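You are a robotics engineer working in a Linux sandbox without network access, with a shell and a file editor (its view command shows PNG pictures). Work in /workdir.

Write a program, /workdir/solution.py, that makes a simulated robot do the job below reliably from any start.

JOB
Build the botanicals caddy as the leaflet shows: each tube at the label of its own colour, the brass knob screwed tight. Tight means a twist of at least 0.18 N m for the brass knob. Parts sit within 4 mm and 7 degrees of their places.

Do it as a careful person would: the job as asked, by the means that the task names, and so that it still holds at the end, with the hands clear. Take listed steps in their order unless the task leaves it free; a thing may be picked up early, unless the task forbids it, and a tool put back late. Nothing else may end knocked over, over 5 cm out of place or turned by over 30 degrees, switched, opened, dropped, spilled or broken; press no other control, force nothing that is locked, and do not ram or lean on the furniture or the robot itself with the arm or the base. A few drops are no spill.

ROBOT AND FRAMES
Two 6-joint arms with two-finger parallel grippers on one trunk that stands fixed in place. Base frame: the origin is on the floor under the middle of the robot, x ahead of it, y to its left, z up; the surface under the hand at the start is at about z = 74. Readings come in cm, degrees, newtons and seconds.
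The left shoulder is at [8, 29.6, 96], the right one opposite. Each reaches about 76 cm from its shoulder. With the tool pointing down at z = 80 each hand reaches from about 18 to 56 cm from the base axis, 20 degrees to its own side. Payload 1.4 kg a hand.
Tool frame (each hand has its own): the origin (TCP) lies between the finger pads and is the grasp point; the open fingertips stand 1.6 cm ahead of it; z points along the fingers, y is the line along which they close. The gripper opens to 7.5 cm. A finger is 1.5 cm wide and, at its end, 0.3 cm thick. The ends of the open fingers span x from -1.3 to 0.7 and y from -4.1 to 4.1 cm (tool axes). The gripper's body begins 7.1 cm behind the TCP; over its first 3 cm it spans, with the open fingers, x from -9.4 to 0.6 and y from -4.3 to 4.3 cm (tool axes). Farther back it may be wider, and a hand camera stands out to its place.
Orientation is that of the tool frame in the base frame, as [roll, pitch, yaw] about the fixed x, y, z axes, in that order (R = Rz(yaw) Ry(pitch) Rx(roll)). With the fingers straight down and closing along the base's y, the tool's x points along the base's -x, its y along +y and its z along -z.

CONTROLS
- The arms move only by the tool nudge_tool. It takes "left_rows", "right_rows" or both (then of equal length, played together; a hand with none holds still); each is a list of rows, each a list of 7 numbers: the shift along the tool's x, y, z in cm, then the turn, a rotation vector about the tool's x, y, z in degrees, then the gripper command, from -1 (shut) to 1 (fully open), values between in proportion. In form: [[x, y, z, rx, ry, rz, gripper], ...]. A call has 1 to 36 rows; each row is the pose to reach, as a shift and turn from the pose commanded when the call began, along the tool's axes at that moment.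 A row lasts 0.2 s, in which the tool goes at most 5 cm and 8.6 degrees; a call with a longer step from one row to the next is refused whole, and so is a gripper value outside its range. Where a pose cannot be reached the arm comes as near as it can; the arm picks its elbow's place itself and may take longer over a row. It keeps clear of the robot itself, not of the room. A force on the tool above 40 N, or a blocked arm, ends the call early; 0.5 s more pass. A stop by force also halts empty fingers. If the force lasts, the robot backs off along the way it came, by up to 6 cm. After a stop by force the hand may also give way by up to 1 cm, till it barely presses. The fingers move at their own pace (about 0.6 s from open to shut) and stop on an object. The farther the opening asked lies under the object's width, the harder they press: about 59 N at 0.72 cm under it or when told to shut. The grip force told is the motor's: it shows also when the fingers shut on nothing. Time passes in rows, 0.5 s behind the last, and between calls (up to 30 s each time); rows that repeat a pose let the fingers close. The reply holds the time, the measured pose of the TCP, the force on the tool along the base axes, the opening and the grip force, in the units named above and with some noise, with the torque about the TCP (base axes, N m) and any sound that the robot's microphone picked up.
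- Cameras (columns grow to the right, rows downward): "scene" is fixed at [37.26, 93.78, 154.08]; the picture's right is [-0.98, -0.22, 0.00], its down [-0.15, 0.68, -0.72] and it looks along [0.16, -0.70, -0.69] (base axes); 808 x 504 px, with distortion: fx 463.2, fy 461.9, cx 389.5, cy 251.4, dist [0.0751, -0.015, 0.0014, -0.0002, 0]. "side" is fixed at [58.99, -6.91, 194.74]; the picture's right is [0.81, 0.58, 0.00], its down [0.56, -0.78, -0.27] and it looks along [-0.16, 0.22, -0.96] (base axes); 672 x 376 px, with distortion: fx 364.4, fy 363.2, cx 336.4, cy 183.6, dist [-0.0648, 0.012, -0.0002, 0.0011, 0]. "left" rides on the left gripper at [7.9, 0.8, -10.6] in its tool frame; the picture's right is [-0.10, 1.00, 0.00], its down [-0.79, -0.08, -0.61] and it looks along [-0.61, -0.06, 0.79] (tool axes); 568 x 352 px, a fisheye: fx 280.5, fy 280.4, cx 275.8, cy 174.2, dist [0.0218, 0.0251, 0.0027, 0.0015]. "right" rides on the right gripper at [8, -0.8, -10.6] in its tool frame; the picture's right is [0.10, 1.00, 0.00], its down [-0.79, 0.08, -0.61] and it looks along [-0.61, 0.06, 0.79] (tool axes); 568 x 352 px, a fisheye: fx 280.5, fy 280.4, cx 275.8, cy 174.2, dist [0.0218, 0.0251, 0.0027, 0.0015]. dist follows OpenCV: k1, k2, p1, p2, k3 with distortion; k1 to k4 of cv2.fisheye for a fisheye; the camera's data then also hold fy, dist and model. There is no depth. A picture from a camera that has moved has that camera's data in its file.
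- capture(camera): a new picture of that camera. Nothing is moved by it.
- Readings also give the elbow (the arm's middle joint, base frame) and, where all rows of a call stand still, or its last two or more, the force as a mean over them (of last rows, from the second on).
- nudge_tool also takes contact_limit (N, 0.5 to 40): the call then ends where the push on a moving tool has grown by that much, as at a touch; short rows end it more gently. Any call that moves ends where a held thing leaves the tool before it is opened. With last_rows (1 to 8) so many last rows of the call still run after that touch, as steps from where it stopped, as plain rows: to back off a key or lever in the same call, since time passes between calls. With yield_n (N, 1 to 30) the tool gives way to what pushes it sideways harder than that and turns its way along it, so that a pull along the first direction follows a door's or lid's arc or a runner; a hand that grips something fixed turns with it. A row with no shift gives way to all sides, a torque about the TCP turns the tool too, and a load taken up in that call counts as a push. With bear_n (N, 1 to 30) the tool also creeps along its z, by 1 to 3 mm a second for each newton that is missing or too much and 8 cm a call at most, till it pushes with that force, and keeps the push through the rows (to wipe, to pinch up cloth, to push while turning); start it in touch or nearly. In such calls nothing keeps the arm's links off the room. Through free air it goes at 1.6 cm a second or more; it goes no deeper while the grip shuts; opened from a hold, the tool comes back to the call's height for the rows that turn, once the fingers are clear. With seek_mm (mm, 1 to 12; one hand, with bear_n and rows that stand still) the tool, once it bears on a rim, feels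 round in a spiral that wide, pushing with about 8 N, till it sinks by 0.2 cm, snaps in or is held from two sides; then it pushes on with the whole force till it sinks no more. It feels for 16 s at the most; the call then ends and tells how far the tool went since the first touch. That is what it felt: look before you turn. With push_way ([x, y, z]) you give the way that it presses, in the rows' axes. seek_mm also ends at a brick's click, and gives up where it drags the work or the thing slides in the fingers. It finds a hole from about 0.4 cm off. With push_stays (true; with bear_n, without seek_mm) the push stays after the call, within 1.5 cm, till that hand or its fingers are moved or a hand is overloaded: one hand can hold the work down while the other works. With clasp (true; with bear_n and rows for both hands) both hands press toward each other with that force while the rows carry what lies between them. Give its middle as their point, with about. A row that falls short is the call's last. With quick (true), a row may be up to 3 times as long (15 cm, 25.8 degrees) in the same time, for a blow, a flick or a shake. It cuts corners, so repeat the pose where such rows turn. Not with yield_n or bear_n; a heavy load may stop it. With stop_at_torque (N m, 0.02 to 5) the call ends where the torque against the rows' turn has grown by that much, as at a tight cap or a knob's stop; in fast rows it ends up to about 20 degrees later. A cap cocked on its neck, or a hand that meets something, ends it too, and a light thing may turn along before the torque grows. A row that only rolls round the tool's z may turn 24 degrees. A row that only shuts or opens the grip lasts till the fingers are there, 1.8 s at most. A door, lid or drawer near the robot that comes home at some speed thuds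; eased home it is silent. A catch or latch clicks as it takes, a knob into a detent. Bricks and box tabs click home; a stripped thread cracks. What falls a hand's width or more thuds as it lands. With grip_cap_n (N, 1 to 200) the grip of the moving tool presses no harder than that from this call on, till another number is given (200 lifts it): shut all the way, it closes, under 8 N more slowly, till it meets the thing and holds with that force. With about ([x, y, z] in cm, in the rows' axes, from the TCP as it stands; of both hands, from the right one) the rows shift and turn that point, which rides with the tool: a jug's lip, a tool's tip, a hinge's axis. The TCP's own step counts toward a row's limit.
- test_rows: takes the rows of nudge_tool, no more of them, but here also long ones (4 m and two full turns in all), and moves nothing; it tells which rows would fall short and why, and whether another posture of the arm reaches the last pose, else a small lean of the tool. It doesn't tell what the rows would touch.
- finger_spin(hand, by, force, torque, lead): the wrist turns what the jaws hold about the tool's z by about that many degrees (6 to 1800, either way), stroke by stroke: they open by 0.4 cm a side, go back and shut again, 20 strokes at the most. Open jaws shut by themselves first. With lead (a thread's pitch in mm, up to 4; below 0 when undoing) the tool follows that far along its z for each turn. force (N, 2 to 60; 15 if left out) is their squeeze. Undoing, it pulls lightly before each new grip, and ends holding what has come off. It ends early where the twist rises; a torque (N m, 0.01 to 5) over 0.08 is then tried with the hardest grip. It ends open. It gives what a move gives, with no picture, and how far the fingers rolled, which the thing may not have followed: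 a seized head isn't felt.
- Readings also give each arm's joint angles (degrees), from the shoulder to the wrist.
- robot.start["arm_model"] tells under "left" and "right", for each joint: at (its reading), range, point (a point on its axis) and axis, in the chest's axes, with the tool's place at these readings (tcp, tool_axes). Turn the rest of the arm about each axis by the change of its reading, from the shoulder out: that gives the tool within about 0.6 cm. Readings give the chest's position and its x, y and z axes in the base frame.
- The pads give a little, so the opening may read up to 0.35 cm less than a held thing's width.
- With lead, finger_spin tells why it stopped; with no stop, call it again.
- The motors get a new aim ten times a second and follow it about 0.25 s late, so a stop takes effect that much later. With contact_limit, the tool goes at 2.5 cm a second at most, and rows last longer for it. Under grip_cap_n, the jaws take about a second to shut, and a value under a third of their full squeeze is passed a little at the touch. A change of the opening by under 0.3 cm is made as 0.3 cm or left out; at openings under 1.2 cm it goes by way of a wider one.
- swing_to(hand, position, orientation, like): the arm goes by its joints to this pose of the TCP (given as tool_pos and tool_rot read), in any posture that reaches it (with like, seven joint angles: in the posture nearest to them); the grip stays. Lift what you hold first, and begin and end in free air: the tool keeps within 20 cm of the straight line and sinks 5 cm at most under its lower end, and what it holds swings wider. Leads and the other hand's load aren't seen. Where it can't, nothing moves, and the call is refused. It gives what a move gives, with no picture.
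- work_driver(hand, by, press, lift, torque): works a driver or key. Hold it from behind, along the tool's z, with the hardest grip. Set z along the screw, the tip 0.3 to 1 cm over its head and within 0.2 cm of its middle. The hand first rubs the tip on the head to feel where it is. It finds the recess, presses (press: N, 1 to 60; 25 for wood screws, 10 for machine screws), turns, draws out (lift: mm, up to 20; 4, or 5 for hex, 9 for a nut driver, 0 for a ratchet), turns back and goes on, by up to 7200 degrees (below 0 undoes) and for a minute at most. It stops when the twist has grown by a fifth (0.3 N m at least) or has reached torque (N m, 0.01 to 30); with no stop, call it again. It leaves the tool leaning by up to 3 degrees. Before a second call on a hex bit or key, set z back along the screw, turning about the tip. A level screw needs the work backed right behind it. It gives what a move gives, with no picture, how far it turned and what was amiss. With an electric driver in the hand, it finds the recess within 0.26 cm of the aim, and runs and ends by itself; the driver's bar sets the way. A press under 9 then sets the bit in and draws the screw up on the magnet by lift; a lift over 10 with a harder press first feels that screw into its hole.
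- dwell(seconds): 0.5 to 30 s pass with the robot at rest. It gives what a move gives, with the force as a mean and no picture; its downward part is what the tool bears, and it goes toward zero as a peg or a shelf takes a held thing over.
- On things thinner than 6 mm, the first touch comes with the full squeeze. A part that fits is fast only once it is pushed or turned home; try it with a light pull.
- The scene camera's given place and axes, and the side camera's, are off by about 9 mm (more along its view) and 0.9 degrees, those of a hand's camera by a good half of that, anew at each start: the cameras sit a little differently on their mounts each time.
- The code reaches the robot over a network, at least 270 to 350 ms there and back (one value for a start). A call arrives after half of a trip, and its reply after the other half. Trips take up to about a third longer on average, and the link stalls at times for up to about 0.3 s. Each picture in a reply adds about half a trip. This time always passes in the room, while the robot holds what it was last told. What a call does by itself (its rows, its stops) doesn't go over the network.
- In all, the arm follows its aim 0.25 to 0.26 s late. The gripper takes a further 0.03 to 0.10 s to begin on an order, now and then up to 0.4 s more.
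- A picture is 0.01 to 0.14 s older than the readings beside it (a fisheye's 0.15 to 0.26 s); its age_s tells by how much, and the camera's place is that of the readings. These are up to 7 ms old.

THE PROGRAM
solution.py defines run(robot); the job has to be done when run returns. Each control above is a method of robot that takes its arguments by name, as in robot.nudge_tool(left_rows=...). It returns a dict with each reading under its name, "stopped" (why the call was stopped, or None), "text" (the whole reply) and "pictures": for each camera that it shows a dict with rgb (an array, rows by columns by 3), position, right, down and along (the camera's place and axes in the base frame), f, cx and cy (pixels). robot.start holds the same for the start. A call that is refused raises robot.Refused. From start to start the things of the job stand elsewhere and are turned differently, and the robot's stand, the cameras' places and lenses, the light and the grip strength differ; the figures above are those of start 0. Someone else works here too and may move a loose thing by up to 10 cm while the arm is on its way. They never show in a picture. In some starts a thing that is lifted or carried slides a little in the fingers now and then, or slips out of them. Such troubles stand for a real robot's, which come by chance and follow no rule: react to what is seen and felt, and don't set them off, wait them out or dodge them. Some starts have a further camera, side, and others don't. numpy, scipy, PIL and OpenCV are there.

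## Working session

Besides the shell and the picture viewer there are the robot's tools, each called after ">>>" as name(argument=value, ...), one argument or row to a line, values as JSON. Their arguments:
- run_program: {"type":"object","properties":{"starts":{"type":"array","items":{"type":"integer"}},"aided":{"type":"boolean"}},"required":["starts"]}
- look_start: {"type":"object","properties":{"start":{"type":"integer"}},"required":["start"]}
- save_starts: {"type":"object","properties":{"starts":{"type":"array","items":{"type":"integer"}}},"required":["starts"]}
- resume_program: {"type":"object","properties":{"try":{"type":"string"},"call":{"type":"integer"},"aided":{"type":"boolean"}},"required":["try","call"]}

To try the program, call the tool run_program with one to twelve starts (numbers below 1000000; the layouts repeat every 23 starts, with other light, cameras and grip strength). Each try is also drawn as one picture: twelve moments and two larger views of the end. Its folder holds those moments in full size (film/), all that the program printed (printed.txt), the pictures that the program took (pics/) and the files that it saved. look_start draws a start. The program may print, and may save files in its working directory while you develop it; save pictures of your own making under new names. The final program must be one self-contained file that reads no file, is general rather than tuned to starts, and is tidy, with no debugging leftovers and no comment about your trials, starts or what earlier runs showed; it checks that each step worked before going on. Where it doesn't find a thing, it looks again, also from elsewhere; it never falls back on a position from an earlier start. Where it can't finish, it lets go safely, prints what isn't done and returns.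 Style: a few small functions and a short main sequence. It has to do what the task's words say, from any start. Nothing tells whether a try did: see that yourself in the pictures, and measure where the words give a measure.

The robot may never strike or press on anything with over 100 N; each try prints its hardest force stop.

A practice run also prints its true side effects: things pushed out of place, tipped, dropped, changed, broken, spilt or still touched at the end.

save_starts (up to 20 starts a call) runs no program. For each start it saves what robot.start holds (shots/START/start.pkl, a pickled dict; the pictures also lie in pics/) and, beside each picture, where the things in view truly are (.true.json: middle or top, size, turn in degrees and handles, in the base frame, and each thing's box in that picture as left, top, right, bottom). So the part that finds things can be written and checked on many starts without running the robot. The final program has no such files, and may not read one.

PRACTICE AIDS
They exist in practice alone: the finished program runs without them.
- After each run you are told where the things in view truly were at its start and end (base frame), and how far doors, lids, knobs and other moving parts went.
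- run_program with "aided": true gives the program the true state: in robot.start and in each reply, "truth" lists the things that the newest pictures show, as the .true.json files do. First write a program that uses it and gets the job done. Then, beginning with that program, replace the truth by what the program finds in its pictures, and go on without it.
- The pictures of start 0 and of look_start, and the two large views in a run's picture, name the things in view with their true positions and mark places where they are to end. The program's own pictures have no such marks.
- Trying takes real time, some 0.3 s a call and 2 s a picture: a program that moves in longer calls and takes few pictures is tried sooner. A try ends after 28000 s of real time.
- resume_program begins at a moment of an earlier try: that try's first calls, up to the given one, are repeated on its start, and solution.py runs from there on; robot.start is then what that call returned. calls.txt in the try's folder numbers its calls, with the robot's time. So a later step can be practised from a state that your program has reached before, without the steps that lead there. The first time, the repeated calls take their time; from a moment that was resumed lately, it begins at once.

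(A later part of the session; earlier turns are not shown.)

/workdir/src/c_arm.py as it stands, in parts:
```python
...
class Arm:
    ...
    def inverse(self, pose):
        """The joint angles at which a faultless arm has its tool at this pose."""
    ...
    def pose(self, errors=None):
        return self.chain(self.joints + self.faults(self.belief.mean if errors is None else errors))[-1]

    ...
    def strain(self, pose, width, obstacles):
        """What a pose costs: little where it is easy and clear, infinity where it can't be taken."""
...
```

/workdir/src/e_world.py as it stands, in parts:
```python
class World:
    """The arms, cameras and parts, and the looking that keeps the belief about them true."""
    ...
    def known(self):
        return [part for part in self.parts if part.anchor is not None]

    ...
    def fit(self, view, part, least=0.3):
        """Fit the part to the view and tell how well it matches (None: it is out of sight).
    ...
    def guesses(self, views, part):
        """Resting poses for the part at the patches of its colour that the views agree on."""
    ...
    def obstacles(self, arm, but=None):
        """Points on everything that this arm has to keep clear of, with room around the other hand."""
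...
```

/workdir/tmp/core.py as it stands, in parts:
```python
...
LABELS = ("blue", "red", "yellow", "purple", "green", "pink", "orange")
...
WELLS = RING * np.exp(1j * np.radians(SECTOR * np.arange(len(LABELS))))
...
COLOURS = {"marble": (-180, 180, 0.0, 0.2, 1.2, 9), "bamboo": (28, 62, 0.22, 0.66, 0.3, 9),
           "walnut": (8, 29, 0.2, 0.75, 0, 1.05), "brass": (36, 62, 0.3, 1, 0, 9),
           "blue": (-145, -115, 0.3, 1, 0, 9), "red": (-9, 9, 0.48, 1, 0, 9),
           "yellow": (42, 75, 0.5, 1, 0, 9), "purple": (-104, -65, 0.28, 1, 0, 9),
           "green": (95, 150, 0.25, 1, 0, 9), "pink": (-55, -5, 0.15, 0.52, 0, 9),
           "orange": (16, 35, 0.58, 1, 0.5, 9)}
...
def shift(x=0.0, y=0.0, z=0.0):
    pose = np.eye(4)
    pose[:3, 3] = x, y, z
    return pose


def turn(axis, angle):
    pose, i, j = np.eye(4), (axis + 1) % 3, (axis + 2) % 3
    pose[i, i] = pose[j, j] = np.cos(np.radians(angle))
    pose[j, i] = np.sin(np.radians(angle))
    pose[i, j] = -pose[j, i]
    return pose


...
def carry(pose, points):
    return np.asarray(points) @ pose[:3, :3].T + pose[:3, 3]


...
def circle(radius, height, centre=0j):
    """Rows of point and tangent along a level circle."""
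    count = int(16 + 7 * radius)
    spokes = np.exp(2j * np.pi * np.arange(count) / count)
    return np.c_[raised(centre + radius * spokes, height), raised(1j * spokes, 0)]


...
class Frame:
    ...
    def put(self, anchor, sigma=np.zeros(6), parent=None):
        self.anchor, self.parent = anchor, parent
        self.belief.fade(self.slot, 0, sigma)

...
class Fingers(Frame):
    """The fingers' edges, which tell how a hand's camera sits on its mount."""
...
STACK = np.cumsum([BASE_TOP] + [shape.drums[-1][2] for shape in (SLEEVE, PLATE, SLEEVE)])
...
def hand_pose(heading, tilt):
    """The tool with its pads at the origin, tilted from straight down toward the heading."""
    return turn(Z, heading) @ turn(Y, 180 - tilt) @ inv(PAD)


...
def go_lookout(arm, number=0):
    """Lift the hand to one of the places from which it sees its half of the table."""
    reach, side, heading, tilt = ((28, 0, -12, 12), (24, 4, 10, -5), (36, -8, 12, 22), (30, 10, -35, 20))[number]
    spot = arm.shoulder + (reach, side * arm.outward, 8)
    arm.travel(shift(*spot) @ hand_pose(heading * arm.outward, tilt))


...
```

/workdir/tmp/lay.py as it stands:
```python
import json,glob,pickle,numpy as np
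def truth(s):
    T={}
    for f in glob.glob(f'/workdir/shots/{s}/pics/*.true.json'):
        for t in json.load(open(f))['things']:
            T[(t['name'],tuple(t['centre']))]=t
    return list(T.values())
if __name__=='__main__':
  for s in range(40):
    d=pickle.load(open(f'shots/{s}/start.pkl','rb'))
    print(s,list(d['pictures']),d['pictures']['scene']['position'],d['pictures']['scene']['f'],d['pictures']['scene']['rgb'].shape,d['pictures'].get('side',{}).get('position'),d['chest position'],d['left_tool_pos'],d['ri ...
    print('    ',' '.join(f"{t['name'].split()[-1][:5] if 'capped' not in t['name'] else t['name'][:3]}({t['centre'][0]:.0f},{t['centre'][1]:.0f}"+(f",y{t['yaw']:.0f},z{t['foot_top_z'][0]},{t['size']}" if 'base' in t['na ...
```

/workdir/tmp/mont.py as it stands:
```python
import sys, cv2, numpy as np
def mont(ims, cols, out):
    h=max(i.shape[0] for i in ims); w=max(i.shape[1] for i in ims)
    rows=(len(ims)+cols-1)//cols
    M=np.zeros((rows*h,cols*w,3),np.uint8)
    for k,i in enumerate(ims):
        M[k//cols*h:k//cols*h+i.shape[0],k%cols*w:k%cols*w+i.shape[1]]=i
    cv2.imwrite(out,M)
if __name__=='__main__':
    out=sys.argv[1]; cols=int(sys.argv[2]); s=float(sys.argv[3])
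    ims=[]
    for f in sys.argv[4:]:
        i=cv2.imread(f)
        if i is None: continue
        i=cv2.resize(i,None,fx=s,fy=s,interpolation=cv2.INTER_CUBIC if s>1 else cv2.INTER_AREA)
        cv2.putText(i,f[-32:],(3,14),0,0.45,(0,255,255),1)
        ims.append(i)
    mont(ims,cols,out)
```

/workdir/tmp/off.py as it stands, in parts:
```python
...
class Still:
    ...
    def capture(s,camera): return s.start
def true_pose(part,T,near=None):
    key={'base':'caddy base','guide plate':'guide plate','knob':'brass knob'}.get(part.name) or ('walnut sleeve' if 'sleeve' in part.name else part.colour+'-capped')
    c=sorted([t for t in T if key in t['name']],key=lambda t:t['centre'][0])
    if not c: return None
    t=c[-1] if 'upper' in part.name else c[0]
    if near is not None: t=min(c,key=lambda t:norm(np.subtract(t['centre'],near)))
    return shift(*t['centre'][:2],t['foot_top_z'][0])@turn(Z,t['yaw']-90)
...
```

```bash
cd /workdir; grep -v "go_lookout" runs/007_start4/log.txt | cut -c1-190 | head -36; grep '!!' runs/007_start4/log.txt | cut -c1-400;  sed -n '/PLAN/,$p' runs/007_start2/log.txt | cut -c1-185 | sed 's/  */ /g' | head -100
```

```text
   0    0.0    fit left fingers 0.96 [-0.03 -0.01  0.78 -0.04  0.03  0.12]
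   0    0.0    fit right fingers 0.78 [ 0.27 -0.42  0.2   0.05 -0.08 -0.11]
   6    8.2    find base at [49.88 -1.06 81.09] tilt 0.0 | err [ 0.68  0.14 -0.01] true tilt 0 yawerr -0.6
   7   15.6 l get_bearings/go_watch/travel 17 [32.9 10.7 98. ] miss [-0.24  0.05 -0.32] q [-0.2  0.1  0.5  0.  -0.1 -0.4] F [0.2, 1.7, 1.3] [0.0, 0.03, -0.04] w 7.5
   8   15.6    fit left base 0.81 at [50.17 -1.22 81.08] tilt 0.0 | err [ 0.97 -0.02 -0.02] true tilt 0 yawerr -0.8
   9   19.9 l get_bearings/go_watch/travel 15 [35.9  1.3 93.2] miss [ 0.02 -0.01  0.11] q [ 0.2 -0.1 -0.1  0.1  0.4  0.2] F [-1.7, 3.0, -0.4] [0.06, 0.08, -0.06] w 7.5
  10   19.9    fit left base 0.07 at [50.17 -1.22 81.08] tilt 0.0 | err [-8.23  2.08 -0.02] true tilt 0 yawerr 0.2
  11   25.9 l get_bearings/go_watch/travel 23 [47.7  8.9 98.5] miss [-0.05  0.2   0.06] q [ 0.2 -0.3  0.4  0.   0.   0. ] F [-4.5, 1.5, -2.3] [0.0, -0.07, 0.01] w 7.5
  12   25.9    fit left base 0.08 at [50.17 -1.22 81.08] tilt 0.0 | err [-8.23  2.08 -0.02] true tilt 0 yawerr 0.2
  13   30.8 l get_bearings/go_watch/travel 18 [44.7  2.5 93.3] miss [ 0.1  -0.13  0.19] q [-0.1  0.1 -0.5  0.2 -0.2 -0. ] F [4.0, -2.7, 1.7] [-0.01, 0.02, -0.05] w 7.5
  14   30.8    fit left base 0.03 at [50.17 -1.22 81.08] tilt 0.0 | err [-8.23  2.08 -0.02] true tilt 0 yawerr 0.2
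  16   40.4 r get_bearings/go_watch/travel 16 [ 33.4 -12.9  98.3] miss [-0.09 -0.01 -0.05] q [ 0.1  0.1 -0.1  0.3  0.1  0.1] F [0.2, -0.9, 1.3] [0.02, 0.07, 0.02] w 7.5
  17   40.4    fit right base -0.01 at [50.17 -1.22 81.08] tilt 0.0 | err [-8.23  2.08 -0.02] true tilt 0 yawerr 0.2
  18   44.7 r get_bearings/go_watch/travel 15 [35.9 -3.7 93.4] miss [-0.02  0.07  0.13] q [ 0.  -0.2 -0.  -0.  -0.1  0. ] F [-2.3, -2.4, 0.0] [0.01, 0.05, 0.04] w 7.5
  19   44.7    fit right base 0.03 at [50.17 -1.22 81.08] tilt 0.0 | err [-8.23  2.08 -0.02] true tilt 0 yawerr 0.2
  20   50.9 r get_bearings/go_watch/travel 24 [ 47.5 -11.3  98.6] miss [-0.06 -0.1   0.17] q [-0.1 -0.3  0.   0.2 -0.  -0.1] F [-5.0, -1.2, -2.3] [-0.01, -0.01, -0.05] w 7.5
  21   50.9    fit right base 0.05 at [50.17 -1.22 81.08] tilt 0.0 | err [-8.23  2.08 -0.02] true tilt 0 yawerr 0.2
  22   55.8 r get_bearings/go_watch/travel 18 [44.9 -5.  93. ] miss [ 0.04 -0.11 -0.22] q [-0.1  0.2  0.2 -0.2 -0.1 -0.2] F [3.3, 1.7, -0.1] [0.0, 0.03, 0.04] w 7.5
  23   55.8    fit right base 0.03 at [50.17 -1.22 81.08] tilt 0.0 | err [-8.23  2.08 -0.02] true tilt 0 yawerr 0.2
  30   66.4    fit scene base 0.05 at [50.17 -1.22 81.08] tilt 0.0 | err [-8.23  2.08 -0.02] true tilt 0 yawerr 0.2
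  30   66.4    fit side base 0.03 at [50.17 -1.22 81.08] tilt 0.0 | err [-8.23  2.08 -0.02] true tilt 0 yawerr 0.2
  30   66.4    fit right base 0.05 at [50.17 -1.22 81.08] tilt 0.0 | err [-8.23  2.08 -0.02] true tilt 0 yawerr 0.2
  30   66.4    fit left base 0.02 at [50.17 -1.22 81.08] tilt 0.0 | err [-8.23  2.08 -0.02] true tilt 0 yawerr 0.2
  30   66.4    find guide plate unknown
  30   66.4    find blue tube at [ 41.49 -31.93  79.86] tilt 0.3 | err [ 0.69 -0.53  0.06] true tilt 0
  30   66.4    find red tube at [ 53.14 -27.98  79.82] tilt 0.1 | err [ 0.84 -0.38  0.02] true tilt 0
  30   66.4    find yellow tube at [ 41.6  -26.2   79.83] tilt 0.3 | err [ 0.7  -0.4   0.03] true tilt 0
  30   66.4    find purple tube at [ 53.89 -22.45  79.83] tilt 0.1 | err [ 0.79 -0.35  0.03] true tilt 0
  30   66.4    find green tube at [ 41.79 -20.55  79.81] tilt 0.2 | err [ 0.79 -0.35  0.01] true tilt 0
  30   66.4    find pink tube at [ 41.25 -37.32  79.89] tilt 0.4 | err [ 0.55 -0.32  0.09] true tilt 0
  30   66.4    find orange tube at [ 52.18 -33.6   79.85] tilt 0.7 | err [ 0.68 -0.5   0.05] true tilt 0
  30   66.4    find lower sleeve at [55.93 16.8  76.08] tilt 0.1 | err [ 1.23 -0.5  -0.02] true tilt 0
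  30   66.4    find upper sleeve at [55.9  16.65 76.08] tilt 0.1 | err [ 1.2  -0.65 -0.02] true tilt 0
  30   66.4    find knob at [45.14 41.81 75.72] tilt 0.0 | err [ 1.34 -0.59 -0.08] true tilt 0
  31   77.2    !! None ['left hand out of reach, approached as far as the arm can: row 7 (row 7: joint 4 at its end (1 is at the shoulder); short by 0.7 cm and 3.0 degrees)']
  31   77.2 TROUBLE the left arm was stopped on its way
  31   77.2    !! None ['left hand out of reach, approached as far as the arm can: row 7 (row 7: joint 4 at its end (1 is at the shoulder); short by 0.7 cm and 3.0 degrees)']
 36 88.2 PLAN left lower sleeve cost 1.0 tilt 50
 37 98.4 l pick_up/travel 31 [52.9 38.5 83.2] miss [-0.04 0.13 0.36] q [ 0.1 -0.6 0.3 -0.2 -0.2 -0.1] F [0.8, -0.1, 2.0] [-0.02, 0.05, -0.06] w 4.6
 38 98.4 fit left lower sleeve 0.86 at [55.37 39.54 76.09] tilt 0.2 | err [ 0.17 0.14 -0.01] true tilt 0
 39 101.3 l pick_up/move 7 [54.6 39.3 78.7] miss [-0.37 -0.08 -0.19] q [-0.1 -0.2 0.8 -0.2 -0.1 0. ] F [-4.8, -1.4, 3.2] [-0.02, 0.1, 0.02] w 4.6
 40 101.3 fit left lower sleeve 0.81 at [55.26 39.47 76.09] tilt 0.3 | err [ 0.06 0.07 -0.01] true tilt 0
 41 103.7 l pick_up/move 5 [54.9 39.4 78. ] miss [0.16 0.09 0.69] q [ 0.1 -1. -0.5 1.4 -0.1 0. ] F [-3.8, -2.0, 5.8] [-0.18, 0.68, 0.01] w 4.6
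 42 105.0 l pick_up/trim 2 [55. 39.3 78. ] miss [0.17 0. 0.1 ] q [ 0.1 0. -0.2 -0.1 0.4 -0. ] F [-3.6, -1.4, 5.7] [-0.13, 0.49, 0.1] w 4.6
 43 106.2 l pick_up/trim 2 [54.9 39.3 77.9] miss [ 0.16 -0.02 0.07] q [ 0. 0.1 -0.2 -0.2 0.2 -0. ] F [-4.9, -0.2, 5.1] [-0.15, 0.43, -0.05] w 4.6
 44 107.5 l pick_up/trim 2 [54.9 39.3 77.9] miss [0.16 0.01 0.12] q [ 0. 0. -0. -0.5 0.2 0. ] F [-1.3, -2.0, 5.1] [-0.11, 0.54, 0.06] w 4.6
 45 108.8 l pick_up/trim 2 [54.9 39.3 77.9] miss [ 0.17 -0.01 0.13] q [-0. 0. -0. -0.5 -0. 0. ] F [-1.5, -0.3, 5.1] [-0.18, 0.5, 0.06] w 4.6
 46 110.1 l pick_up/grip 1 [54.9 39.4 77.9] F [-1.4, -1.0, 5.3] [-0.16, 0.49, 0.04] w 2.28
 47 112.8 l pick_up/move 9 [54.4 39.4 80.4] miss [-0.46 0.02 -0.5 ] q [ 0.1 0.2 0.1 1. -0.1 0.3] F [0.1, -0.7, -1.6] [-0.02, -0.03, -0.04] w 2.28
 48 119.6 l set_down/travel 30 [51.8 -1.7 92.8] miss [-0.3 -0.11 -1. ] q [-0.3 0.8 0.3 0. -0.2 0. ] F [-2.1, 1.1, 0.8] [0.01, 0.03, 0.02] w 2.28
 50 119.6 fit left base 0.63 at [52.42 -2.01 81.11] tilt 0.1 | err [ 0.12 -0.31 0.01] true tilt 0 yawerr 0.5
 50 119.6 fit right base 0.67 at [52.4 -2.04 81.11] tilt 0.1 | err [ 0.1 -0.34 0.01] true tilt 0 yawerr 0.5
 50 119.6 fit left lower sleeve 0.87 at [52.24 -1.9 91.06] tilt 2.3 | err [ 0.24 -0.4 0.06] true tilt 2
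 50 119.6 fit right lower sleeve 0.67 at [52.18 -1.88 91.07] tilt 2.6 | err [ 0.18 -0.38 0.07] true tilt 2
 51 122.3 l set_down/enter/lower/move 3 [52.1 -2. 93.2] miss [ 0.09 -0.09 0.16] q [-0. -0.1 0.1 -0.5 0.1 0.1] F [6.0, -4.0, 0.0] [0.08, 0.05, 0.01] w 2.28
 53 122.3 fit left base 0.5 at [52.44 -2.08 81.11] tilt 0.1 | err [ 0.14 -0.38 0.01] true tilt 0 yawerr 0.4
 53 122.3 fit right base 0.72 at [52.41 -2.14 81.11] tilt 0.1 | err [ 0.11 -0.44 0.01] true tilt 0 yawerr 0.3
 53 122.3 fit left lower sleeve 0.89 at [52.3 -2.43 91.29] tilt 0.3 | err [ 0.1 -0.33 0.09] true tilt 1
 53 122.3 fit right lower sleeve 0.69 at [52.34 -2.47 91.25] tilt 0.2 | err [ 0.14 -0.37 0.05] true tilt 1
 54 125.6 l set_down/enter/lower/move 6 [52.2 -2. 92.8] miss [ 0.18 -0.07 0.27] q [ 0.1 0. -0.4 -0. 0. -0.1] F [2.7, -2.5, -0.3] [0.05, 0.04, -0.01] w 2.28
 55 126.9 l set_down/enter/trim 2 [52. -1.9 92.6] miss [-0.08 -0. -0.1 ] q [-0. -0. 0.2 -0.1 0.1 -0.1] F [-1.4, 0.5, -1.3] [-0.03, -0.09, -0.01] w 2.28
 56 128.1 l set_down/enter/trim 2 [52. -1.8 92.6] miss [-0.01 0.04 -0.01] q [-0. -0. 0. 0.1 -0.1 -0.1] F [1.6, -1.4, 0.2] [0.01, 0.03, 0.0] w 2.28
 57 129.4 l set_down/enter/trim 2 [52.1 -1.8 92.7] miss [0.09 0.01 0.06] q [ 0.1 -0. -0. -0.2 0. 0. ] F [1.5, -3.6, 0.3] [0.06, 0.05, 0.04] w 2.28
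 58 130.6 l set_down/enter/trim 2 [52. -1.9 92.7] miss [0.02 0.01 0.01] q [ 0. 0. -0.1 0.2 -0. 0. ] F [1.1, -1.6, 0.0] [-0.01, -0.03, 0.01] w 2.28
 59 133.6 l set_down/enter/lower/move 11 [52. -1.8 90.8] miss [-0.05 -0.11 -0.09] q [-0.1 0.2 -0.3 0.3 0. -0.2] F [0.2, -0.7, 1.6] [0.04, 0.08, -0.01] w 2.28
 60 138.7 l set_down/lower/move 21 [52.1 -1.8 80. ] miss [-0.06 -0.04 -0.08] q [-0.1 0.1 -0.1 0.2 -0.1 -0.3] F [-0.2, -1.0, 1.2] [0.04, 0.07, 0.03] w 2.28
 61 139.9 l set_down/grip 1 [52.1 -1.7 79.9] F [0.8, -0.3, 1.8] [-0.01, 0.03, 0.01] w 3.38
 62 142.0 l set_down/move 6 [51.9 -1.6 82.8] miss [-0.22 0.2 -0.23] q [ 0.1 -0.2 1. -0.6 0.1 0.2] F [0.5, -0.3, -1.1] [-0.1, -0.01, 0.0] w 3.38
 63 144.7 l set_down/move 9 [51.9 -1.6 91.9] miss [ 0.09 0.09 -0.07] q [ 0.2 0. 0.2 -0.3 0.1 0.1] F [-1.0, -0.3, -1.3] [-0.07, -0.06, 0.01] w 3.38
 65 144.7 fit left base 0.67 at [52.4 -2.13 81.11] tilt 0.1 | err [ 0.1 -0.43 0.01] true tilt 0 yawerr 0.3
 65 144.7 fit right base 0.71 at [52.38 -2.2 81.11] tilt 0.1 | err [ 0.08 -0.5 0.01] true tilt 0 yawerr 0.2
 65 144.7 fit left lower sleeve None at [52.37 -2.21 78.11] tilt 0.1 | err [ 0.07 -0.51 0.01] true tilt 0
 65 144.7 fit right lower sleeve 0.74 at [52.4 -2.22 77.92] tilt 0.5 | err [ 0.1 -0.52 -0.18] true tilt 0
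 65 144.7 PLAN left guide plate cost 0.9 tilt 40
 66 151.6 l pick_up/travel 22 [47. 23.9 82.6] miss [ 0.01 0.26 -0.19] q [ 0.3 0.3 0.2 -0.4 -0. 0.3] F [-0.5, -0.7, 1.8] [0.01, 0.08, 0.05] w 4.67
 67 151.6 fit left guide plate 0.87 at [48.87 23.24 75.33] tilt 0.0 | err [ 0.17 -0.26 0.13] true tilt 0 yawerr -0.2
 68 154.4 l pick_up/move 7 [48.6 23.7 78.2] miss [0.07 0.07 0.1 ] q [ 0.1 -0.1 -0. -0. -0.1 0. ] F [-2.8, 1.3, 1.1] [0.02, 0.05, -0.05] w 4.67
 69 154.4 fit left guide plate 0.82 at [48.96 23.33 75.32] tilt 0.0 | err [ 0.26 -0.17 0.12] true tilt 0 yawerr -0.0
 70 157.1 l pick_up/move 6 [48.3 23.5 76.5] miss [-0.21 0.04 -0.1 ] q [-0. -0.1 0.2 0.3 -0.1 -0.2] F [0.0, 0.6, 1.8] [0.02, 0.05, 0.02] w 4.67
 71 158.3 l pick_up/trim 2 [48.3 23.5 76.5] miss [-0.13 0.01 -0.08] q [-0. 0. 0. 0.3 -0. -0. ] F [0.3, 0.5, 0.9] [-0.01, 0.04, -0.06] w 4.67
 72 159.6 l pick_up/trim 2 [48.3 23.5 76.5] miss [-0.08 0.02 -0.07] q [-0. 0. 0.1 0. -0.1 -0. ] F [-0.2, 1.5, -0.2] [0.03, 0.04, -0.01] w 4.67
 73 161.6 l pick_up/grip 1 [48.4 23.4 76.5] F [-0.3, 0.1, 2.0] [-0.05, 0.16, 0.03] w 2.36
 74 164.2 l pick_up/move 9 [48. 23.4 79. ] miss [-0.49 0.01 -0.53] q [-0. 0.4 0.2 0.6 0.2 0.1] F [0.3, 0.5, -2.8] [0.03, -0.04, -0.04] w 2.36
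 75 170.0 l set_down/travel 24 [51.6 -1.7 91.8] miss [-0.06 0.23 -0.33] q [ 0.2 0.5 -0.6 1.1 0.2 -0.1] F [-3.4, 3.0, -2.9] [-0.02, -0.05, -0.03] w 2.36
 77 170.0 fit left base 0.69 at [52.36 -2.18 81.1 ] tilt 0.1 | err [ 0.06 -0.48 0. ] true tilt 0 yawerr 0.5
 77 170.0 fit right base 0.69 at [52.34 -2.25 81.1 ] tilt 0.1 | err [ 0.04 -0.55 0. ] true tilt 0 yawerr 0.4
 77 170.0 fit left lower sleeve None at [52.35 -2.26 77.93] tilt 0.5 | err [ 0.05 -0.56 -0.17] true tilt 0
 77 170.0 fit right lower sleeve 0.75 at [52.38 -2.21 77.9 ] tilt 1.0 | err [ 0.08 -0.51 -0.2 ] true tilt 0
 77 170.0 fit left guide plate 0.75 at [52.1 -2.05 90.62] tilt 1.7 | err [ 0.1 -0.45 0.12] true tilt 2 yawerr 0.3
 77 170.0 fit right guide plate 0.71 at [52.1 -2.09 90.57] tilt 1.7 | err [ 0.1 -0.49 0.07] true tilt 2 yawerr 0.2
 78 172.7 l set_down/enter/lower/move 3 [51.4 -1.8 90.8] miss [-0.29 0.14 -0.59] q [-0. 0.6 -0.3 1. 0.2 0.1] F [2.8, -2.0, -0.4] [0.05, 0.02, -0.03] w 2.36
 80 172.7 fit left base 0.6 at [52.32 -2.22 81.1 ] tilt 0.1 | err [ 0.02 -0.52 0. ] true tilt 0 yawerr 0.5
 80 172.7 fit right base 0.72 at [52.3 -2.28 81.1 ] tilt 0.1 | err [-0. -0.58 0. ] true tilt 0 yawerr 0.4
 80 172.7 fit left lower sleeve 0.55 at [52.36 -2.24 77.93] tilt 1.1 | err [ 0.06 -0.54 -0.17] true tilt 0
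 80 172.7 fit right lower sleeve 0.71 at [52.35 -2.24 77.93] tilt 1.2 | err [ 0.05 -0.54 -0.17] true tilt 0
 80 172.7 fit left guide plate 0.76 at [51.91 -2.1 89.66] tilt 1.5 | err [ 0.11 -0.5 0.06] true tilt 1 yawerr 0.1
 80 172.7 fit right guide plate 0.72 at [51.92 -2.13 89.63] tilt 1.6 | err [ 0.12 -0.53 0.03] true tilt 1 yawerr 0.1
 81 175.9 l set_down/enter/lower/move 5 [51.5 -2. 90.8] miss [-0.24 0.04 -0.12] q [-0.1 -0.1 0.3 0.3 0. -0.1] F [4.2, -2.6, -0.4] [0.04, 0.08, -0.05] w 2.36
 82 177.2 l set_down/enter/trim 2 [51.6 -1.9 90.8] miss [-0.15 0.14 -0.12] q [-0. 0.1 -0.2 0.7 -0.1 -0. ] F [0.5, -0.3, -0.8] [0.01, 0.06, -0.04] w 2.36
 83 178.4 l set_down/enter/trim 2 [51.6 -1.9 90.9] miss [-0.14 0.1 -0.08] q [-0. -0. -0. 0.5 0. 0. ] F [1.5, 0.0, -1.9] [0.04, 0.02, -0.02] w 2.36
 84 179.7 l set_down/enter/trim 2 [51.5 -2. 90.9] miss [-0.19 0.01 -0.09] q [-0.1 -0. 0.1 0.3 -0.1 -0.1] F [2.4, -1.3, -1.3] [0.0, 0.02, -0.01] w 2.36
 85 180.9 l set_down/enter/trim 2 [51.7 -2. 90.9] miss [-0.02 0.11 -0.06] q [ 0.1 0. -0. 0.2 -0. 0. ] F [4.2, -2.9, -0.7] [0.01, 0.04, 0.0] w 2.36
 86 183.8 l set_down/enter/lower/move 10 [51.6 -2.1 89.3] miss [-0.02 0.07 -0.01] q [-0.1 0. -0. 0.2 -0.4 -0. ] F [0.0, 1.4, -0.6] [0.06, 0.05, 0.07] w 2.36
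 87 187.4 l set_down/lower/move 14 [51.7 -2.1 82.6] miss [-0.07 -0.03 0.01] q [-0.1 0. -0.2 0.3 -0.1 -0.1] F [0.1, 0.1, -0.5] [0.06, 0.05, 0.04] w 2.36
 88 188.7 l set_down/grip 1 [51.8 -2.1 82.6] F [-1.2, 0.2, 0.1] [0.05, 0.02, -0.03] w 3.46
 89 190.8 l set_down/move 6 [52.1 -2.4 86.2] miss [ 0.32 -0.1 0.48] q [ 0.1 -0.4 0.1 -0.9 0.1 0. ] F [-1.1, 1.1, -0.9] [-0.04, -0.06, -0.01] w 3.46
 90 192.9 l set_down/move 6 [52.3 -2.5 92.3] miss [ 0.23 -0.22 0.17] q [-0. 0.5 -1. 0.2 0. 0. ] F [0.9, -0.7, -2.4] [-0.03, -0.03, 0.01] w 3.46
 92 192.9 fit left base 0.63 at [52.29 -2.29 81.1 ] tilt 0.1 | err [-0.01 -0.59 0. ] true tilt 0 yawerr 0.4
 92 192.9 fit right base 0.62 at [52.28 -2.34 81.1 ] tilt 0.1 | err [-0.02 -0.64 0. ] true tilt 0 yawerr 0.3
 92 192.9 fit left guide plate 0.81 at [52.21 -2.36 81.52] tilt 0.6 | err [-0.09 -0.56 0.12] true tilt 0 yawerr -0.9
 92 192.9 fit right guide plate 0.7 at [52.27 -2.43 81.4 ] tilt 0.4 | err [-0.03 -0.63 0. ] true tilt 0 yawerr -0.8
 92 192.9 PLAN left upper sleeve cost 0.1 tilt 40
 93 201.3 l pick_up/travel 28 [53.7 39.2 83.9] miss [0.53 0.06 0.4 ] q [-0.1 0.1 -0.6 -0.5 -0.3 -0.2] F [0.2, 0.0, 1.7] [-0.02, 0.05, 0.0] w 4.56
 94 201.3 fit left upper sleeve -0.01 at [55.27 39.18 76.1 ] tilt 0.1 | err [12.87 2.48 0. ] true tilt 0
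 94 201.3 TROUBLE the upper sleeve is not where it was
 94 201.3 Traceback (most recent call last):
 File "solution.py", line 967, in run
 try: _run(Spy(robot))
 ~~~~^^^^^^^^^^^^
 File "solution.py", line 877, in run
 install(world, left, part, Seat(shift(z=height), [ROD_TOP]))
 ~~~~~~~^^^^^^^^^^^^^^^^^^^^^^^^^^^^^^^^^^^^^^^^^^^^^^^^^^^^^
 File "solution.py", line 835, in install
 pick_up(world, arm, part, grasp)
 ~~~~~~~^^^^^^^^^^^^^^^^^^^^^^^^^
 File "solution.py", line 769, in pick_up
 raise Trouble(f"the {part.name} is not where it was")
<run_path>.Trouble: the upper sleeve is not where it was

 94 201.3 errors left [ 0.54 0.25 -0.61 0.45 1.49 -0.6 0.37 0.27 0.11 0.07 -0.19 -0.32 0. 2. 3.62 1.59 0.28 -0.05 -0.2 0.02 0.05 -0.02 0.02 -0.01 -0.01 0.01 0. 
 94 201.3 errors right [-0.02 -0.54 0.3 -0.01 1.21 -1.31 0.29 0.05 -0.17 -0.24 -0.46 0.16 0. 2.22 1.65 2.08 2.43 -0.01 -0.07 0. 0.01 -0.02 0.01 -0.06 -0.01 -0.04 -0.
 94 201.3 END cpu 13
```

```bash
cd /workdir/tmp; cat > t5.py <<'EOF'
from off import *
def tele(self,goal): self.joints=self.inverse(goal)
Arm.travel=tele
ims=[]
for n in range(23):
    T=truth(n)+truth((n+23) if n+23<40 else n);im=np.full((230,390,3),235,np.uint8)
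    px=lambda c:(int(200-c[1]*3),int(290-c[0]*3))
    for t in T:
        c=t['centre'];nm=t['name']
        if 'holder' in nm or 'leaflet' in nm:
            P=carry(shift(*c)@turn(Z,t['yaw']),np.array([(1,1,0),(1,-1,0),(-1,-1,0),(-1,1,0)])*t['size']/2);cv2.polylines(im,[np.array([px(p) for p in P])],True,(0,0,0))
        else:
            col={'blue':(255,0,0),'red':(0,0,255),'yellow':(0,220,220),'purple':(200,0,150),'green':(0,160,0),'pink':(200,150,255),'orange':(0,130,255)}
            cv2.circle(im,px(c),int(t['size'][0]*1.5)+1,col.get(nm.split('-')[0],(0,0,0)),2 if 'capped' in nm else 1)
            if 'caddy base' in nm:
                for k,w in zip(LABELS,WELLS): z=w*np.exp(1j*np.radians(t['yaw']-90));cv2.circle(im,px((c[0]+z.real,c[1]+z.imag)),4,col[k],-1)
    cv2.putText(im,str(n),(3,20),0,.7,(0,0,0),2);im[-1]=0;im[:,-1]=0;ims.append(im)
mont(ims,4,'a.png')
for n,col in ((3,'red'),(9,'red'),(10,'orange')):
    w=World(Still(n));T=truth(n)
    for p in w.parts: p.put(true_pose(p,T))
    L,R=w.arms.values()
    for p,h in zip((w.sleeves[0],w.plate,w.sleeves[1]),STACK):p.put(shift(z=h),parent=w.base)
    t=w.tubes[LABELS.index(col)];well=WELLS[LABELS.index(col)];seat=w.base.pose()@shift(well.real,well.imag,1)
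    for o in w.tubes:
        if o is not t:o.put(None)
    for a,b in ((R,L),(L,R)):
        go_lookout(b);ob=w.obstacles(a,t)
        print(n,a.side,round(norm((seat[:3,3]-a.shoulder)[:2]),1),[round(float(min(sum(a.strain(seat@shift(z=9.8+z)@hand_pose(s,tl),3.6,ob) for z in (0,6.8)) for s in range(0,360,4))),0) for tl in range(45,76,5)])
EOF
python3 t5.py
```

```text
3 right 65.5 [inf, 5.0, 5.0, 7.0, 11.0, 8.0, 6.0]
3 left 61.0 [0.0, 0.0, 0.0, 0.0, 0.0, 0.0, 0.0]
9 right 66.3 [inf, 6.0, 4.0, 6.0, inf, inf, 23.0]
9 left 58.1 [0.0, 0.0, 0.0, 0.0, 0.0, 0.0, 0.0]
10 right 68.5 [inf, inf, 9.0, 8.0, inf, 21.0, 15.0]
10 left 68.3 [inf, inf, 4.0, 1.0, 0.0, 0.0, 0.0]
```

View /workdir/tmp/a.png

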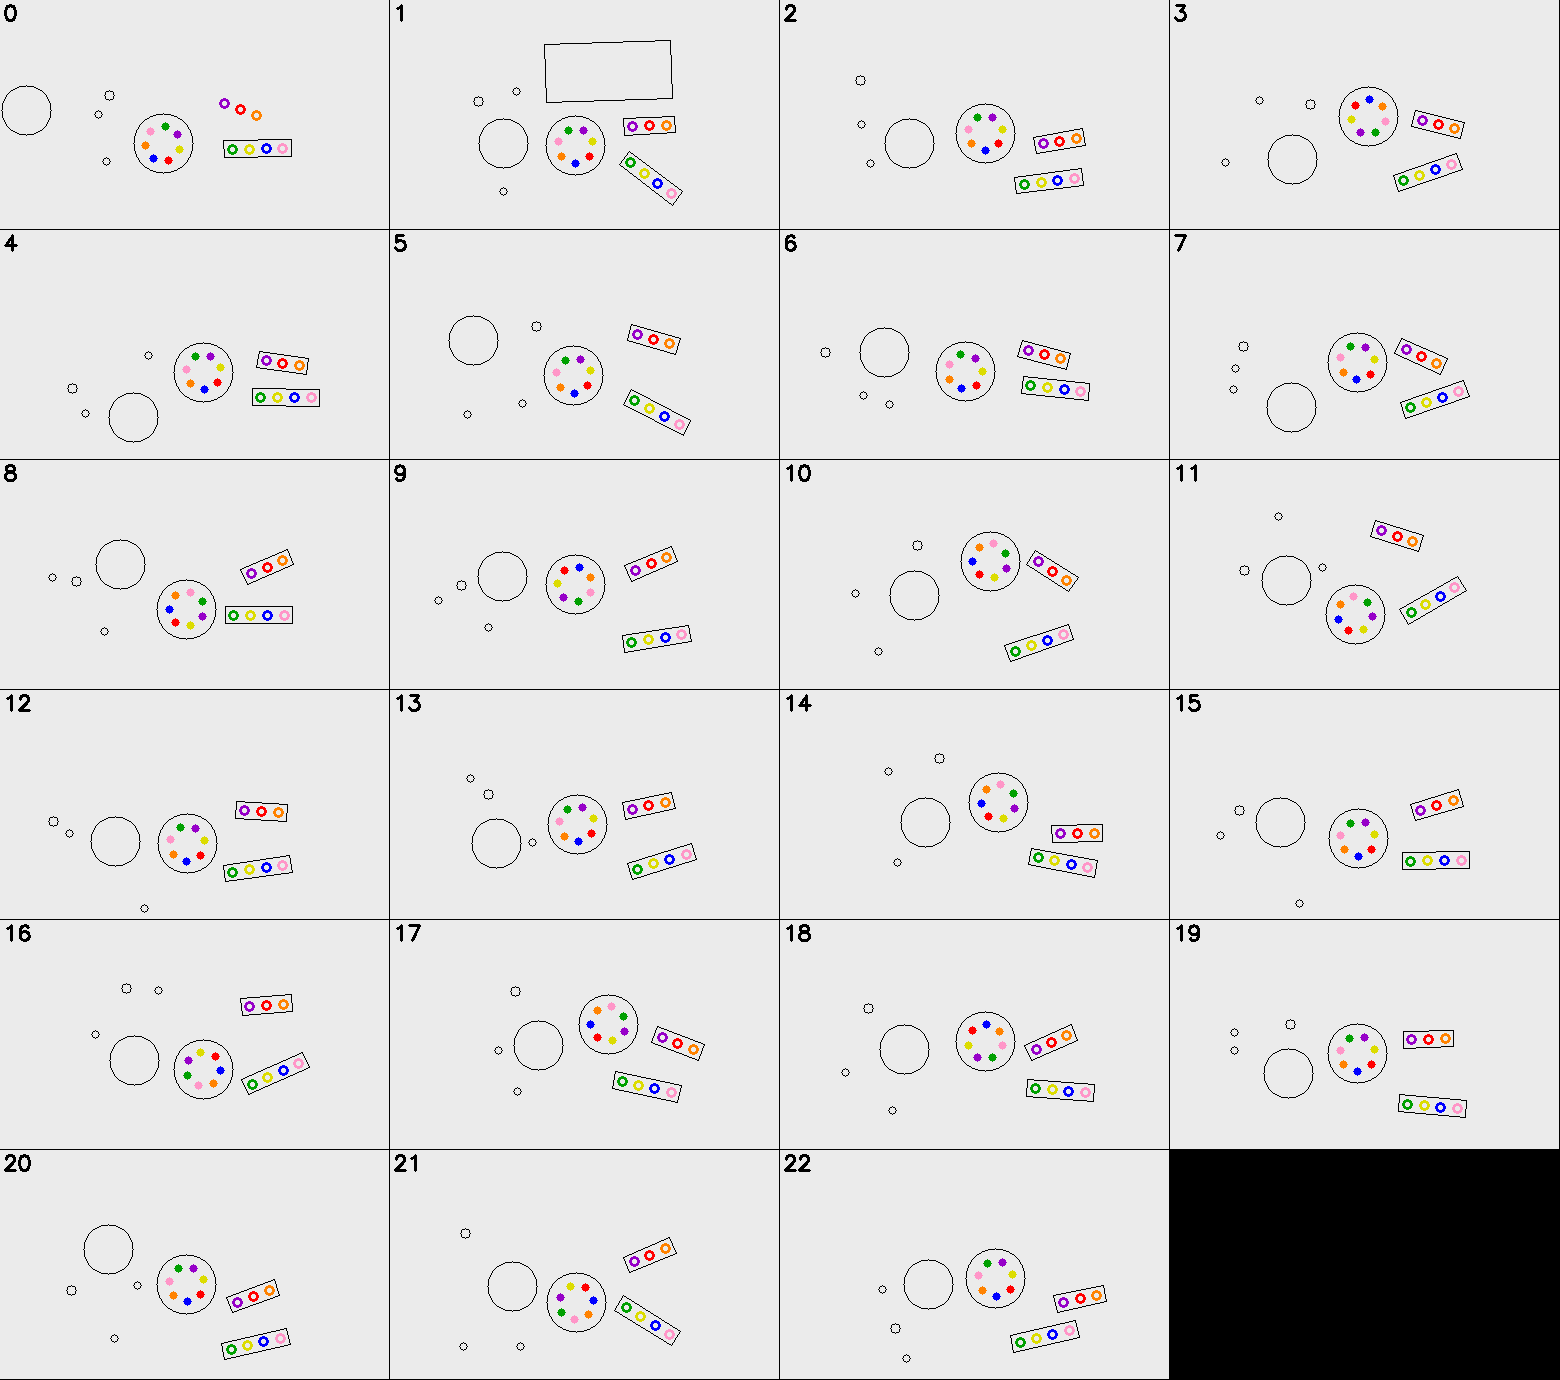

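```bash
cd /workdir; R=runs/007_start4/pics; python3 tmp/mont.py tmp/a.png 2 0.8 $R/027*.png $R/028*.png $R/029*.png $R/030*.png
```

```text
[ WARN:0@0.008] global loadsave.cpp:275 findDecoder imread_('runs/007_start4/pics/027*.png'): can't open/read file: check file path/integrity
[ WARN:0@0.017] global loadsave.cpp:275 findDecoder imread_('runs/007_start4/pics/029*.png'): can't open/read file: check file path/integrity
```

View /workdir/tmp/a.png

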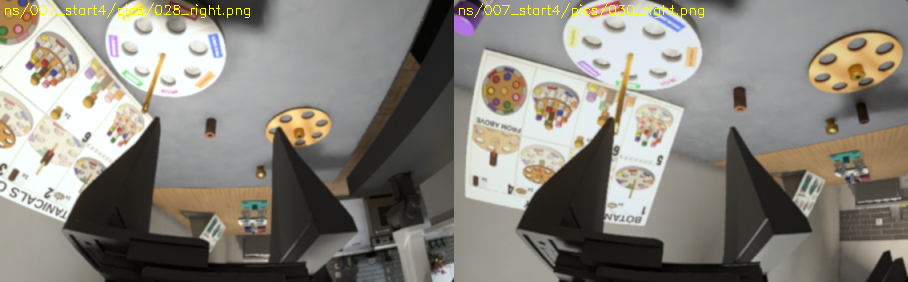

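```bash
cd /workdir; R=runs/007_start4/pics; ls $R | grep png | tr '\n' ' '; head -12 runs/007_start4/calls.txt | cut -c1-100; python3 tmp/mont.py tmp/a.png 2 0.8 $(ls $R/*.png | tail -4)
```

```text
000_left.png 000_right.png 000_scene.png 000_side.png 004_scene.png 005_side.png 006_right.png 007_left.png 010_left.png 012_left.png 015_left.png 017_left.png 022_right.png 025_right.png 028_right.png 030_right.png 037_scene.png 038_side.png 039_right.png 040_left.png 1 3.7 s nudge_tool
2 8.2 s nudge_tool
3 8.4 s capture
4 8.9 s capture
5 9.4 s capture
6 9.9 s capture
7 15.6 s nudge_tool
8 15.9 s capture
9 19.9 s nudge_tool
10 20.2 s capture
11 25.9 s nudge_tool
12 26.2 s capture
```

View /workdir/tmp/a.png

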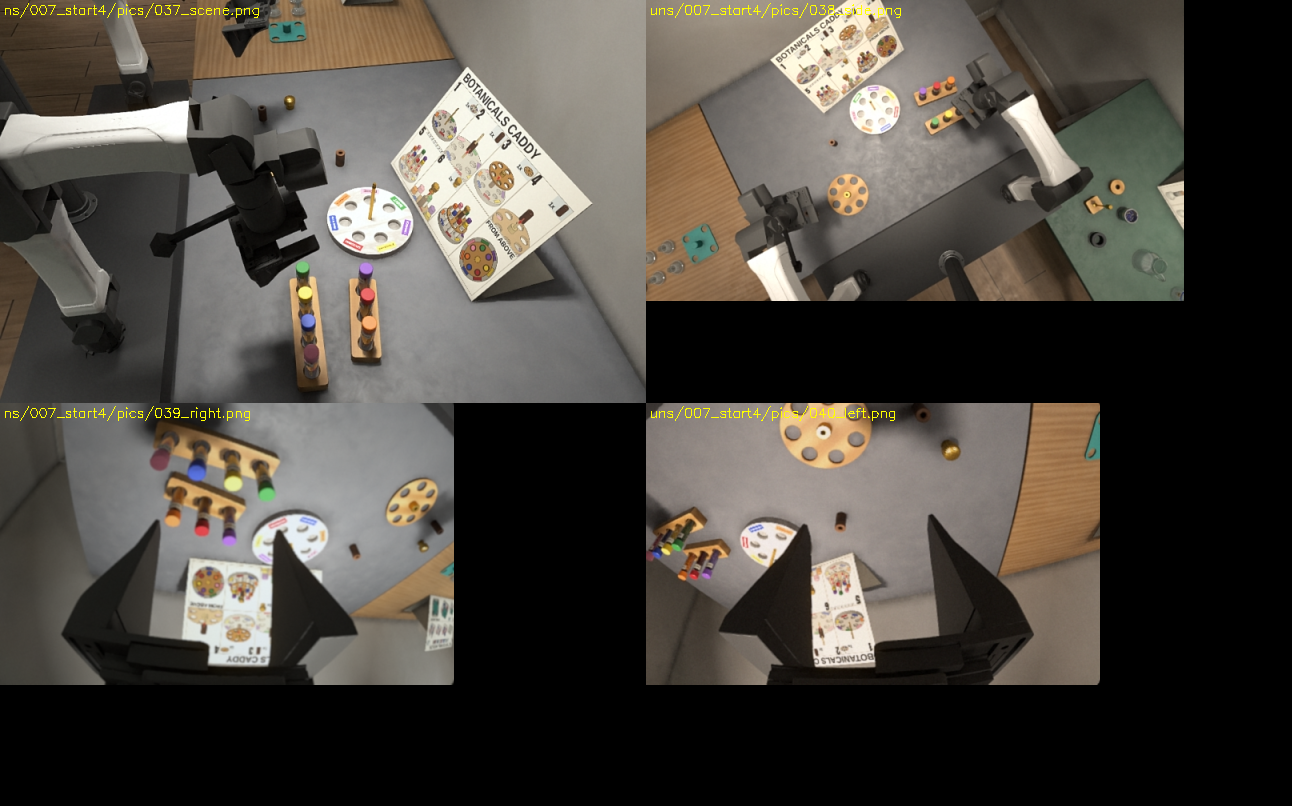

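```bash
cd /workdir/tmp; cat > t6.py <<'EOF'
# candidate ranks of true things, and scores of false ones, with calibrated cameras
from off import *
from multiprocessing import Pool
def one(a):
    n,mean,q=a;r=Still(n);w=World(r);T=truth(n);V=w.capture('scene','left','right')
    for p in w.parts: p.put(true_pose(p,T))
    V4=w.capture(*w.cameras)
    for v in V[1:]: w.fit(v,Fingers(w.belief,np.eye(4),parent=v.camera.parent))
    for v in V4:
        for p in (w.base,w.plate): w.fit(v,p)
    out=[]
    for p in w.known():
        tp=p.anchor;p.put(None);G=list(w.guesses(V,p));b=w.belief.mean,w.belief.cov
        for k,g in enumerate(G):
            w.belief.mean,w.belief.cov=b
            p.put(g,(2,2,.1,.1,.1,18) if p.shape.hole else (.6,.6,.05,.3,.3,0));m=sorted([w.fit(v,p) or 0 for v in V])[::-1]
            e=min(norm(p.pose()[:2,3]-t[:2,3]) for t in [tp]+[o.anchor for o in w.known() if o is not p and o.colour==p.colour])
            out.append((n,p.colour,k,e<1.5,m,p.pose()[:2,3]))
        w.belief.mean,w.belief.cov=b;p.put(tp)
    return out
with Pool(2) as P: O=sum(P.map(one,pickle.load(open('t1.pkl','rb'))),[])
for c in COLOURS:
    L=[o for o in O if o[1]==c];tr={}
    for o in L:
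        if o[3]: tr.setdefault((o[0],round(o[5][0]/4)),o)
    F=sorted([o for o in L if not o[3]],key=lambda o:-o[4][0]-o[4][1])[:2]
    print('%-6s'%c,'ranks',np.bincount([o[2] for o in tr.values()]),'true1',np.percentile([o[4][0] for o in tr.values()],[3,20,50]),'true2',np.percentile([o[4][1] for o in tr.values()],[20,50]),'false',[(o[0],np.array(o[4][:2]),o[5].round()) for o in F],'max1 %.2f'%max([0]+[o[4][0] for o in L if not o[3]]))
EOF
OMP_NUM_THREADS=1 python3 t6.py | sed 's/array//g'
```

```text
marble ranks [37  2  1] true1 [0.36 0.62 0.76] true2 [0.49 0.71] false [(37, ([0.63, 0.22]), ([86., -8.])), (0, ([0.54, 0.15]), ([85.,  9.]))] max1 0.63
bamboo ranks [28  6  4  1] true1 [0.84 0.87 0.88] true2 [0.79 0.83] false [(36, ([0.51, 0.3 ]), ([87., 68.])), (38, ([0.35, 0.21]), ([90., 69.]))] max1 0.51
walnut ranks [46 13 10  5] true1 [0.63 0.75 0.82] true2 [0.68 0.75] false [(10, ([0.71, 0.57]), ([ 39., -28.])), (10, ([0.71, 0.57]), ([ 39., -28.]))] max1 0.82
brass  ranks [30  4  4] true1 [0.53 0.66 0.77] true2 [0.42 0.47] false [(24, ([0.73, 0.46]), ([ 43., -12.])), (30, ([0.52, 0.42]), ([ 39., -13.]))] max1 0.74
blue   ranks [40] true1 [0.49 0.56 0.63] true2 [0.51 0.54] false [(29, ([0.52, 0.28]), ([ 44., -30.])), (30, ([0.42, 0.11]), ([ 40., -22.]))] max1 0.52
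red    ranks [40] true1 [0.49 0.55 0.59] true2 [0.38 0.5 ] false [(9, ([0.4 , 0.13]), ([ 64., -21.])), (32, ([0.47, 0.  ]), ([ 61., -18.]))] max1 0.47
yellow ranks [40] true1 [0.52 0.55 0.59] true2 [0.49 0.54] false [(10, ([0.29, 0.27]), ([ 77., -16.])), (0, ([ 0.54, -0.02]), ([ 47., -14.]))] max1 0.54
purple ranks [40  1  1] true1 [0.45 0.5  0.56] true2 [0.28 0.48] false [(28, ([0.28, 0.21]), ([ 60., -16.])), (14, ([0.49, 0.  ]), ([ 49., -29.]))] max1 0.49
green  ranks [38  2] true1 [0.52 0.56 0.59] true2 [0.5  0.53] false [(0, ([0.52, 0.22]), ([ 47., -13.])), (8, ([0.57, 0.09]), ([ 45., -13.]))] max1 0.57
pink   ranks [39  2] true1 [0.43 0.53 0.59] true2 [0.4  0.51] false [(30, ([ 0.56, -0.  ]), ([ 43., -32.])), (16, ([ 0.53, -0.03]), ([ 70., -16.]))] max1 0.56
orange ranks [36  3  0  1] true1 [0.47 0.54 0.61] true2 [0.38 0.49] false [(14, ([0.43, 0.02]), ([ 40., -41.])), (37, ([0.32, 0.11]), ([ 41., -27.]))] max1 0.43
```

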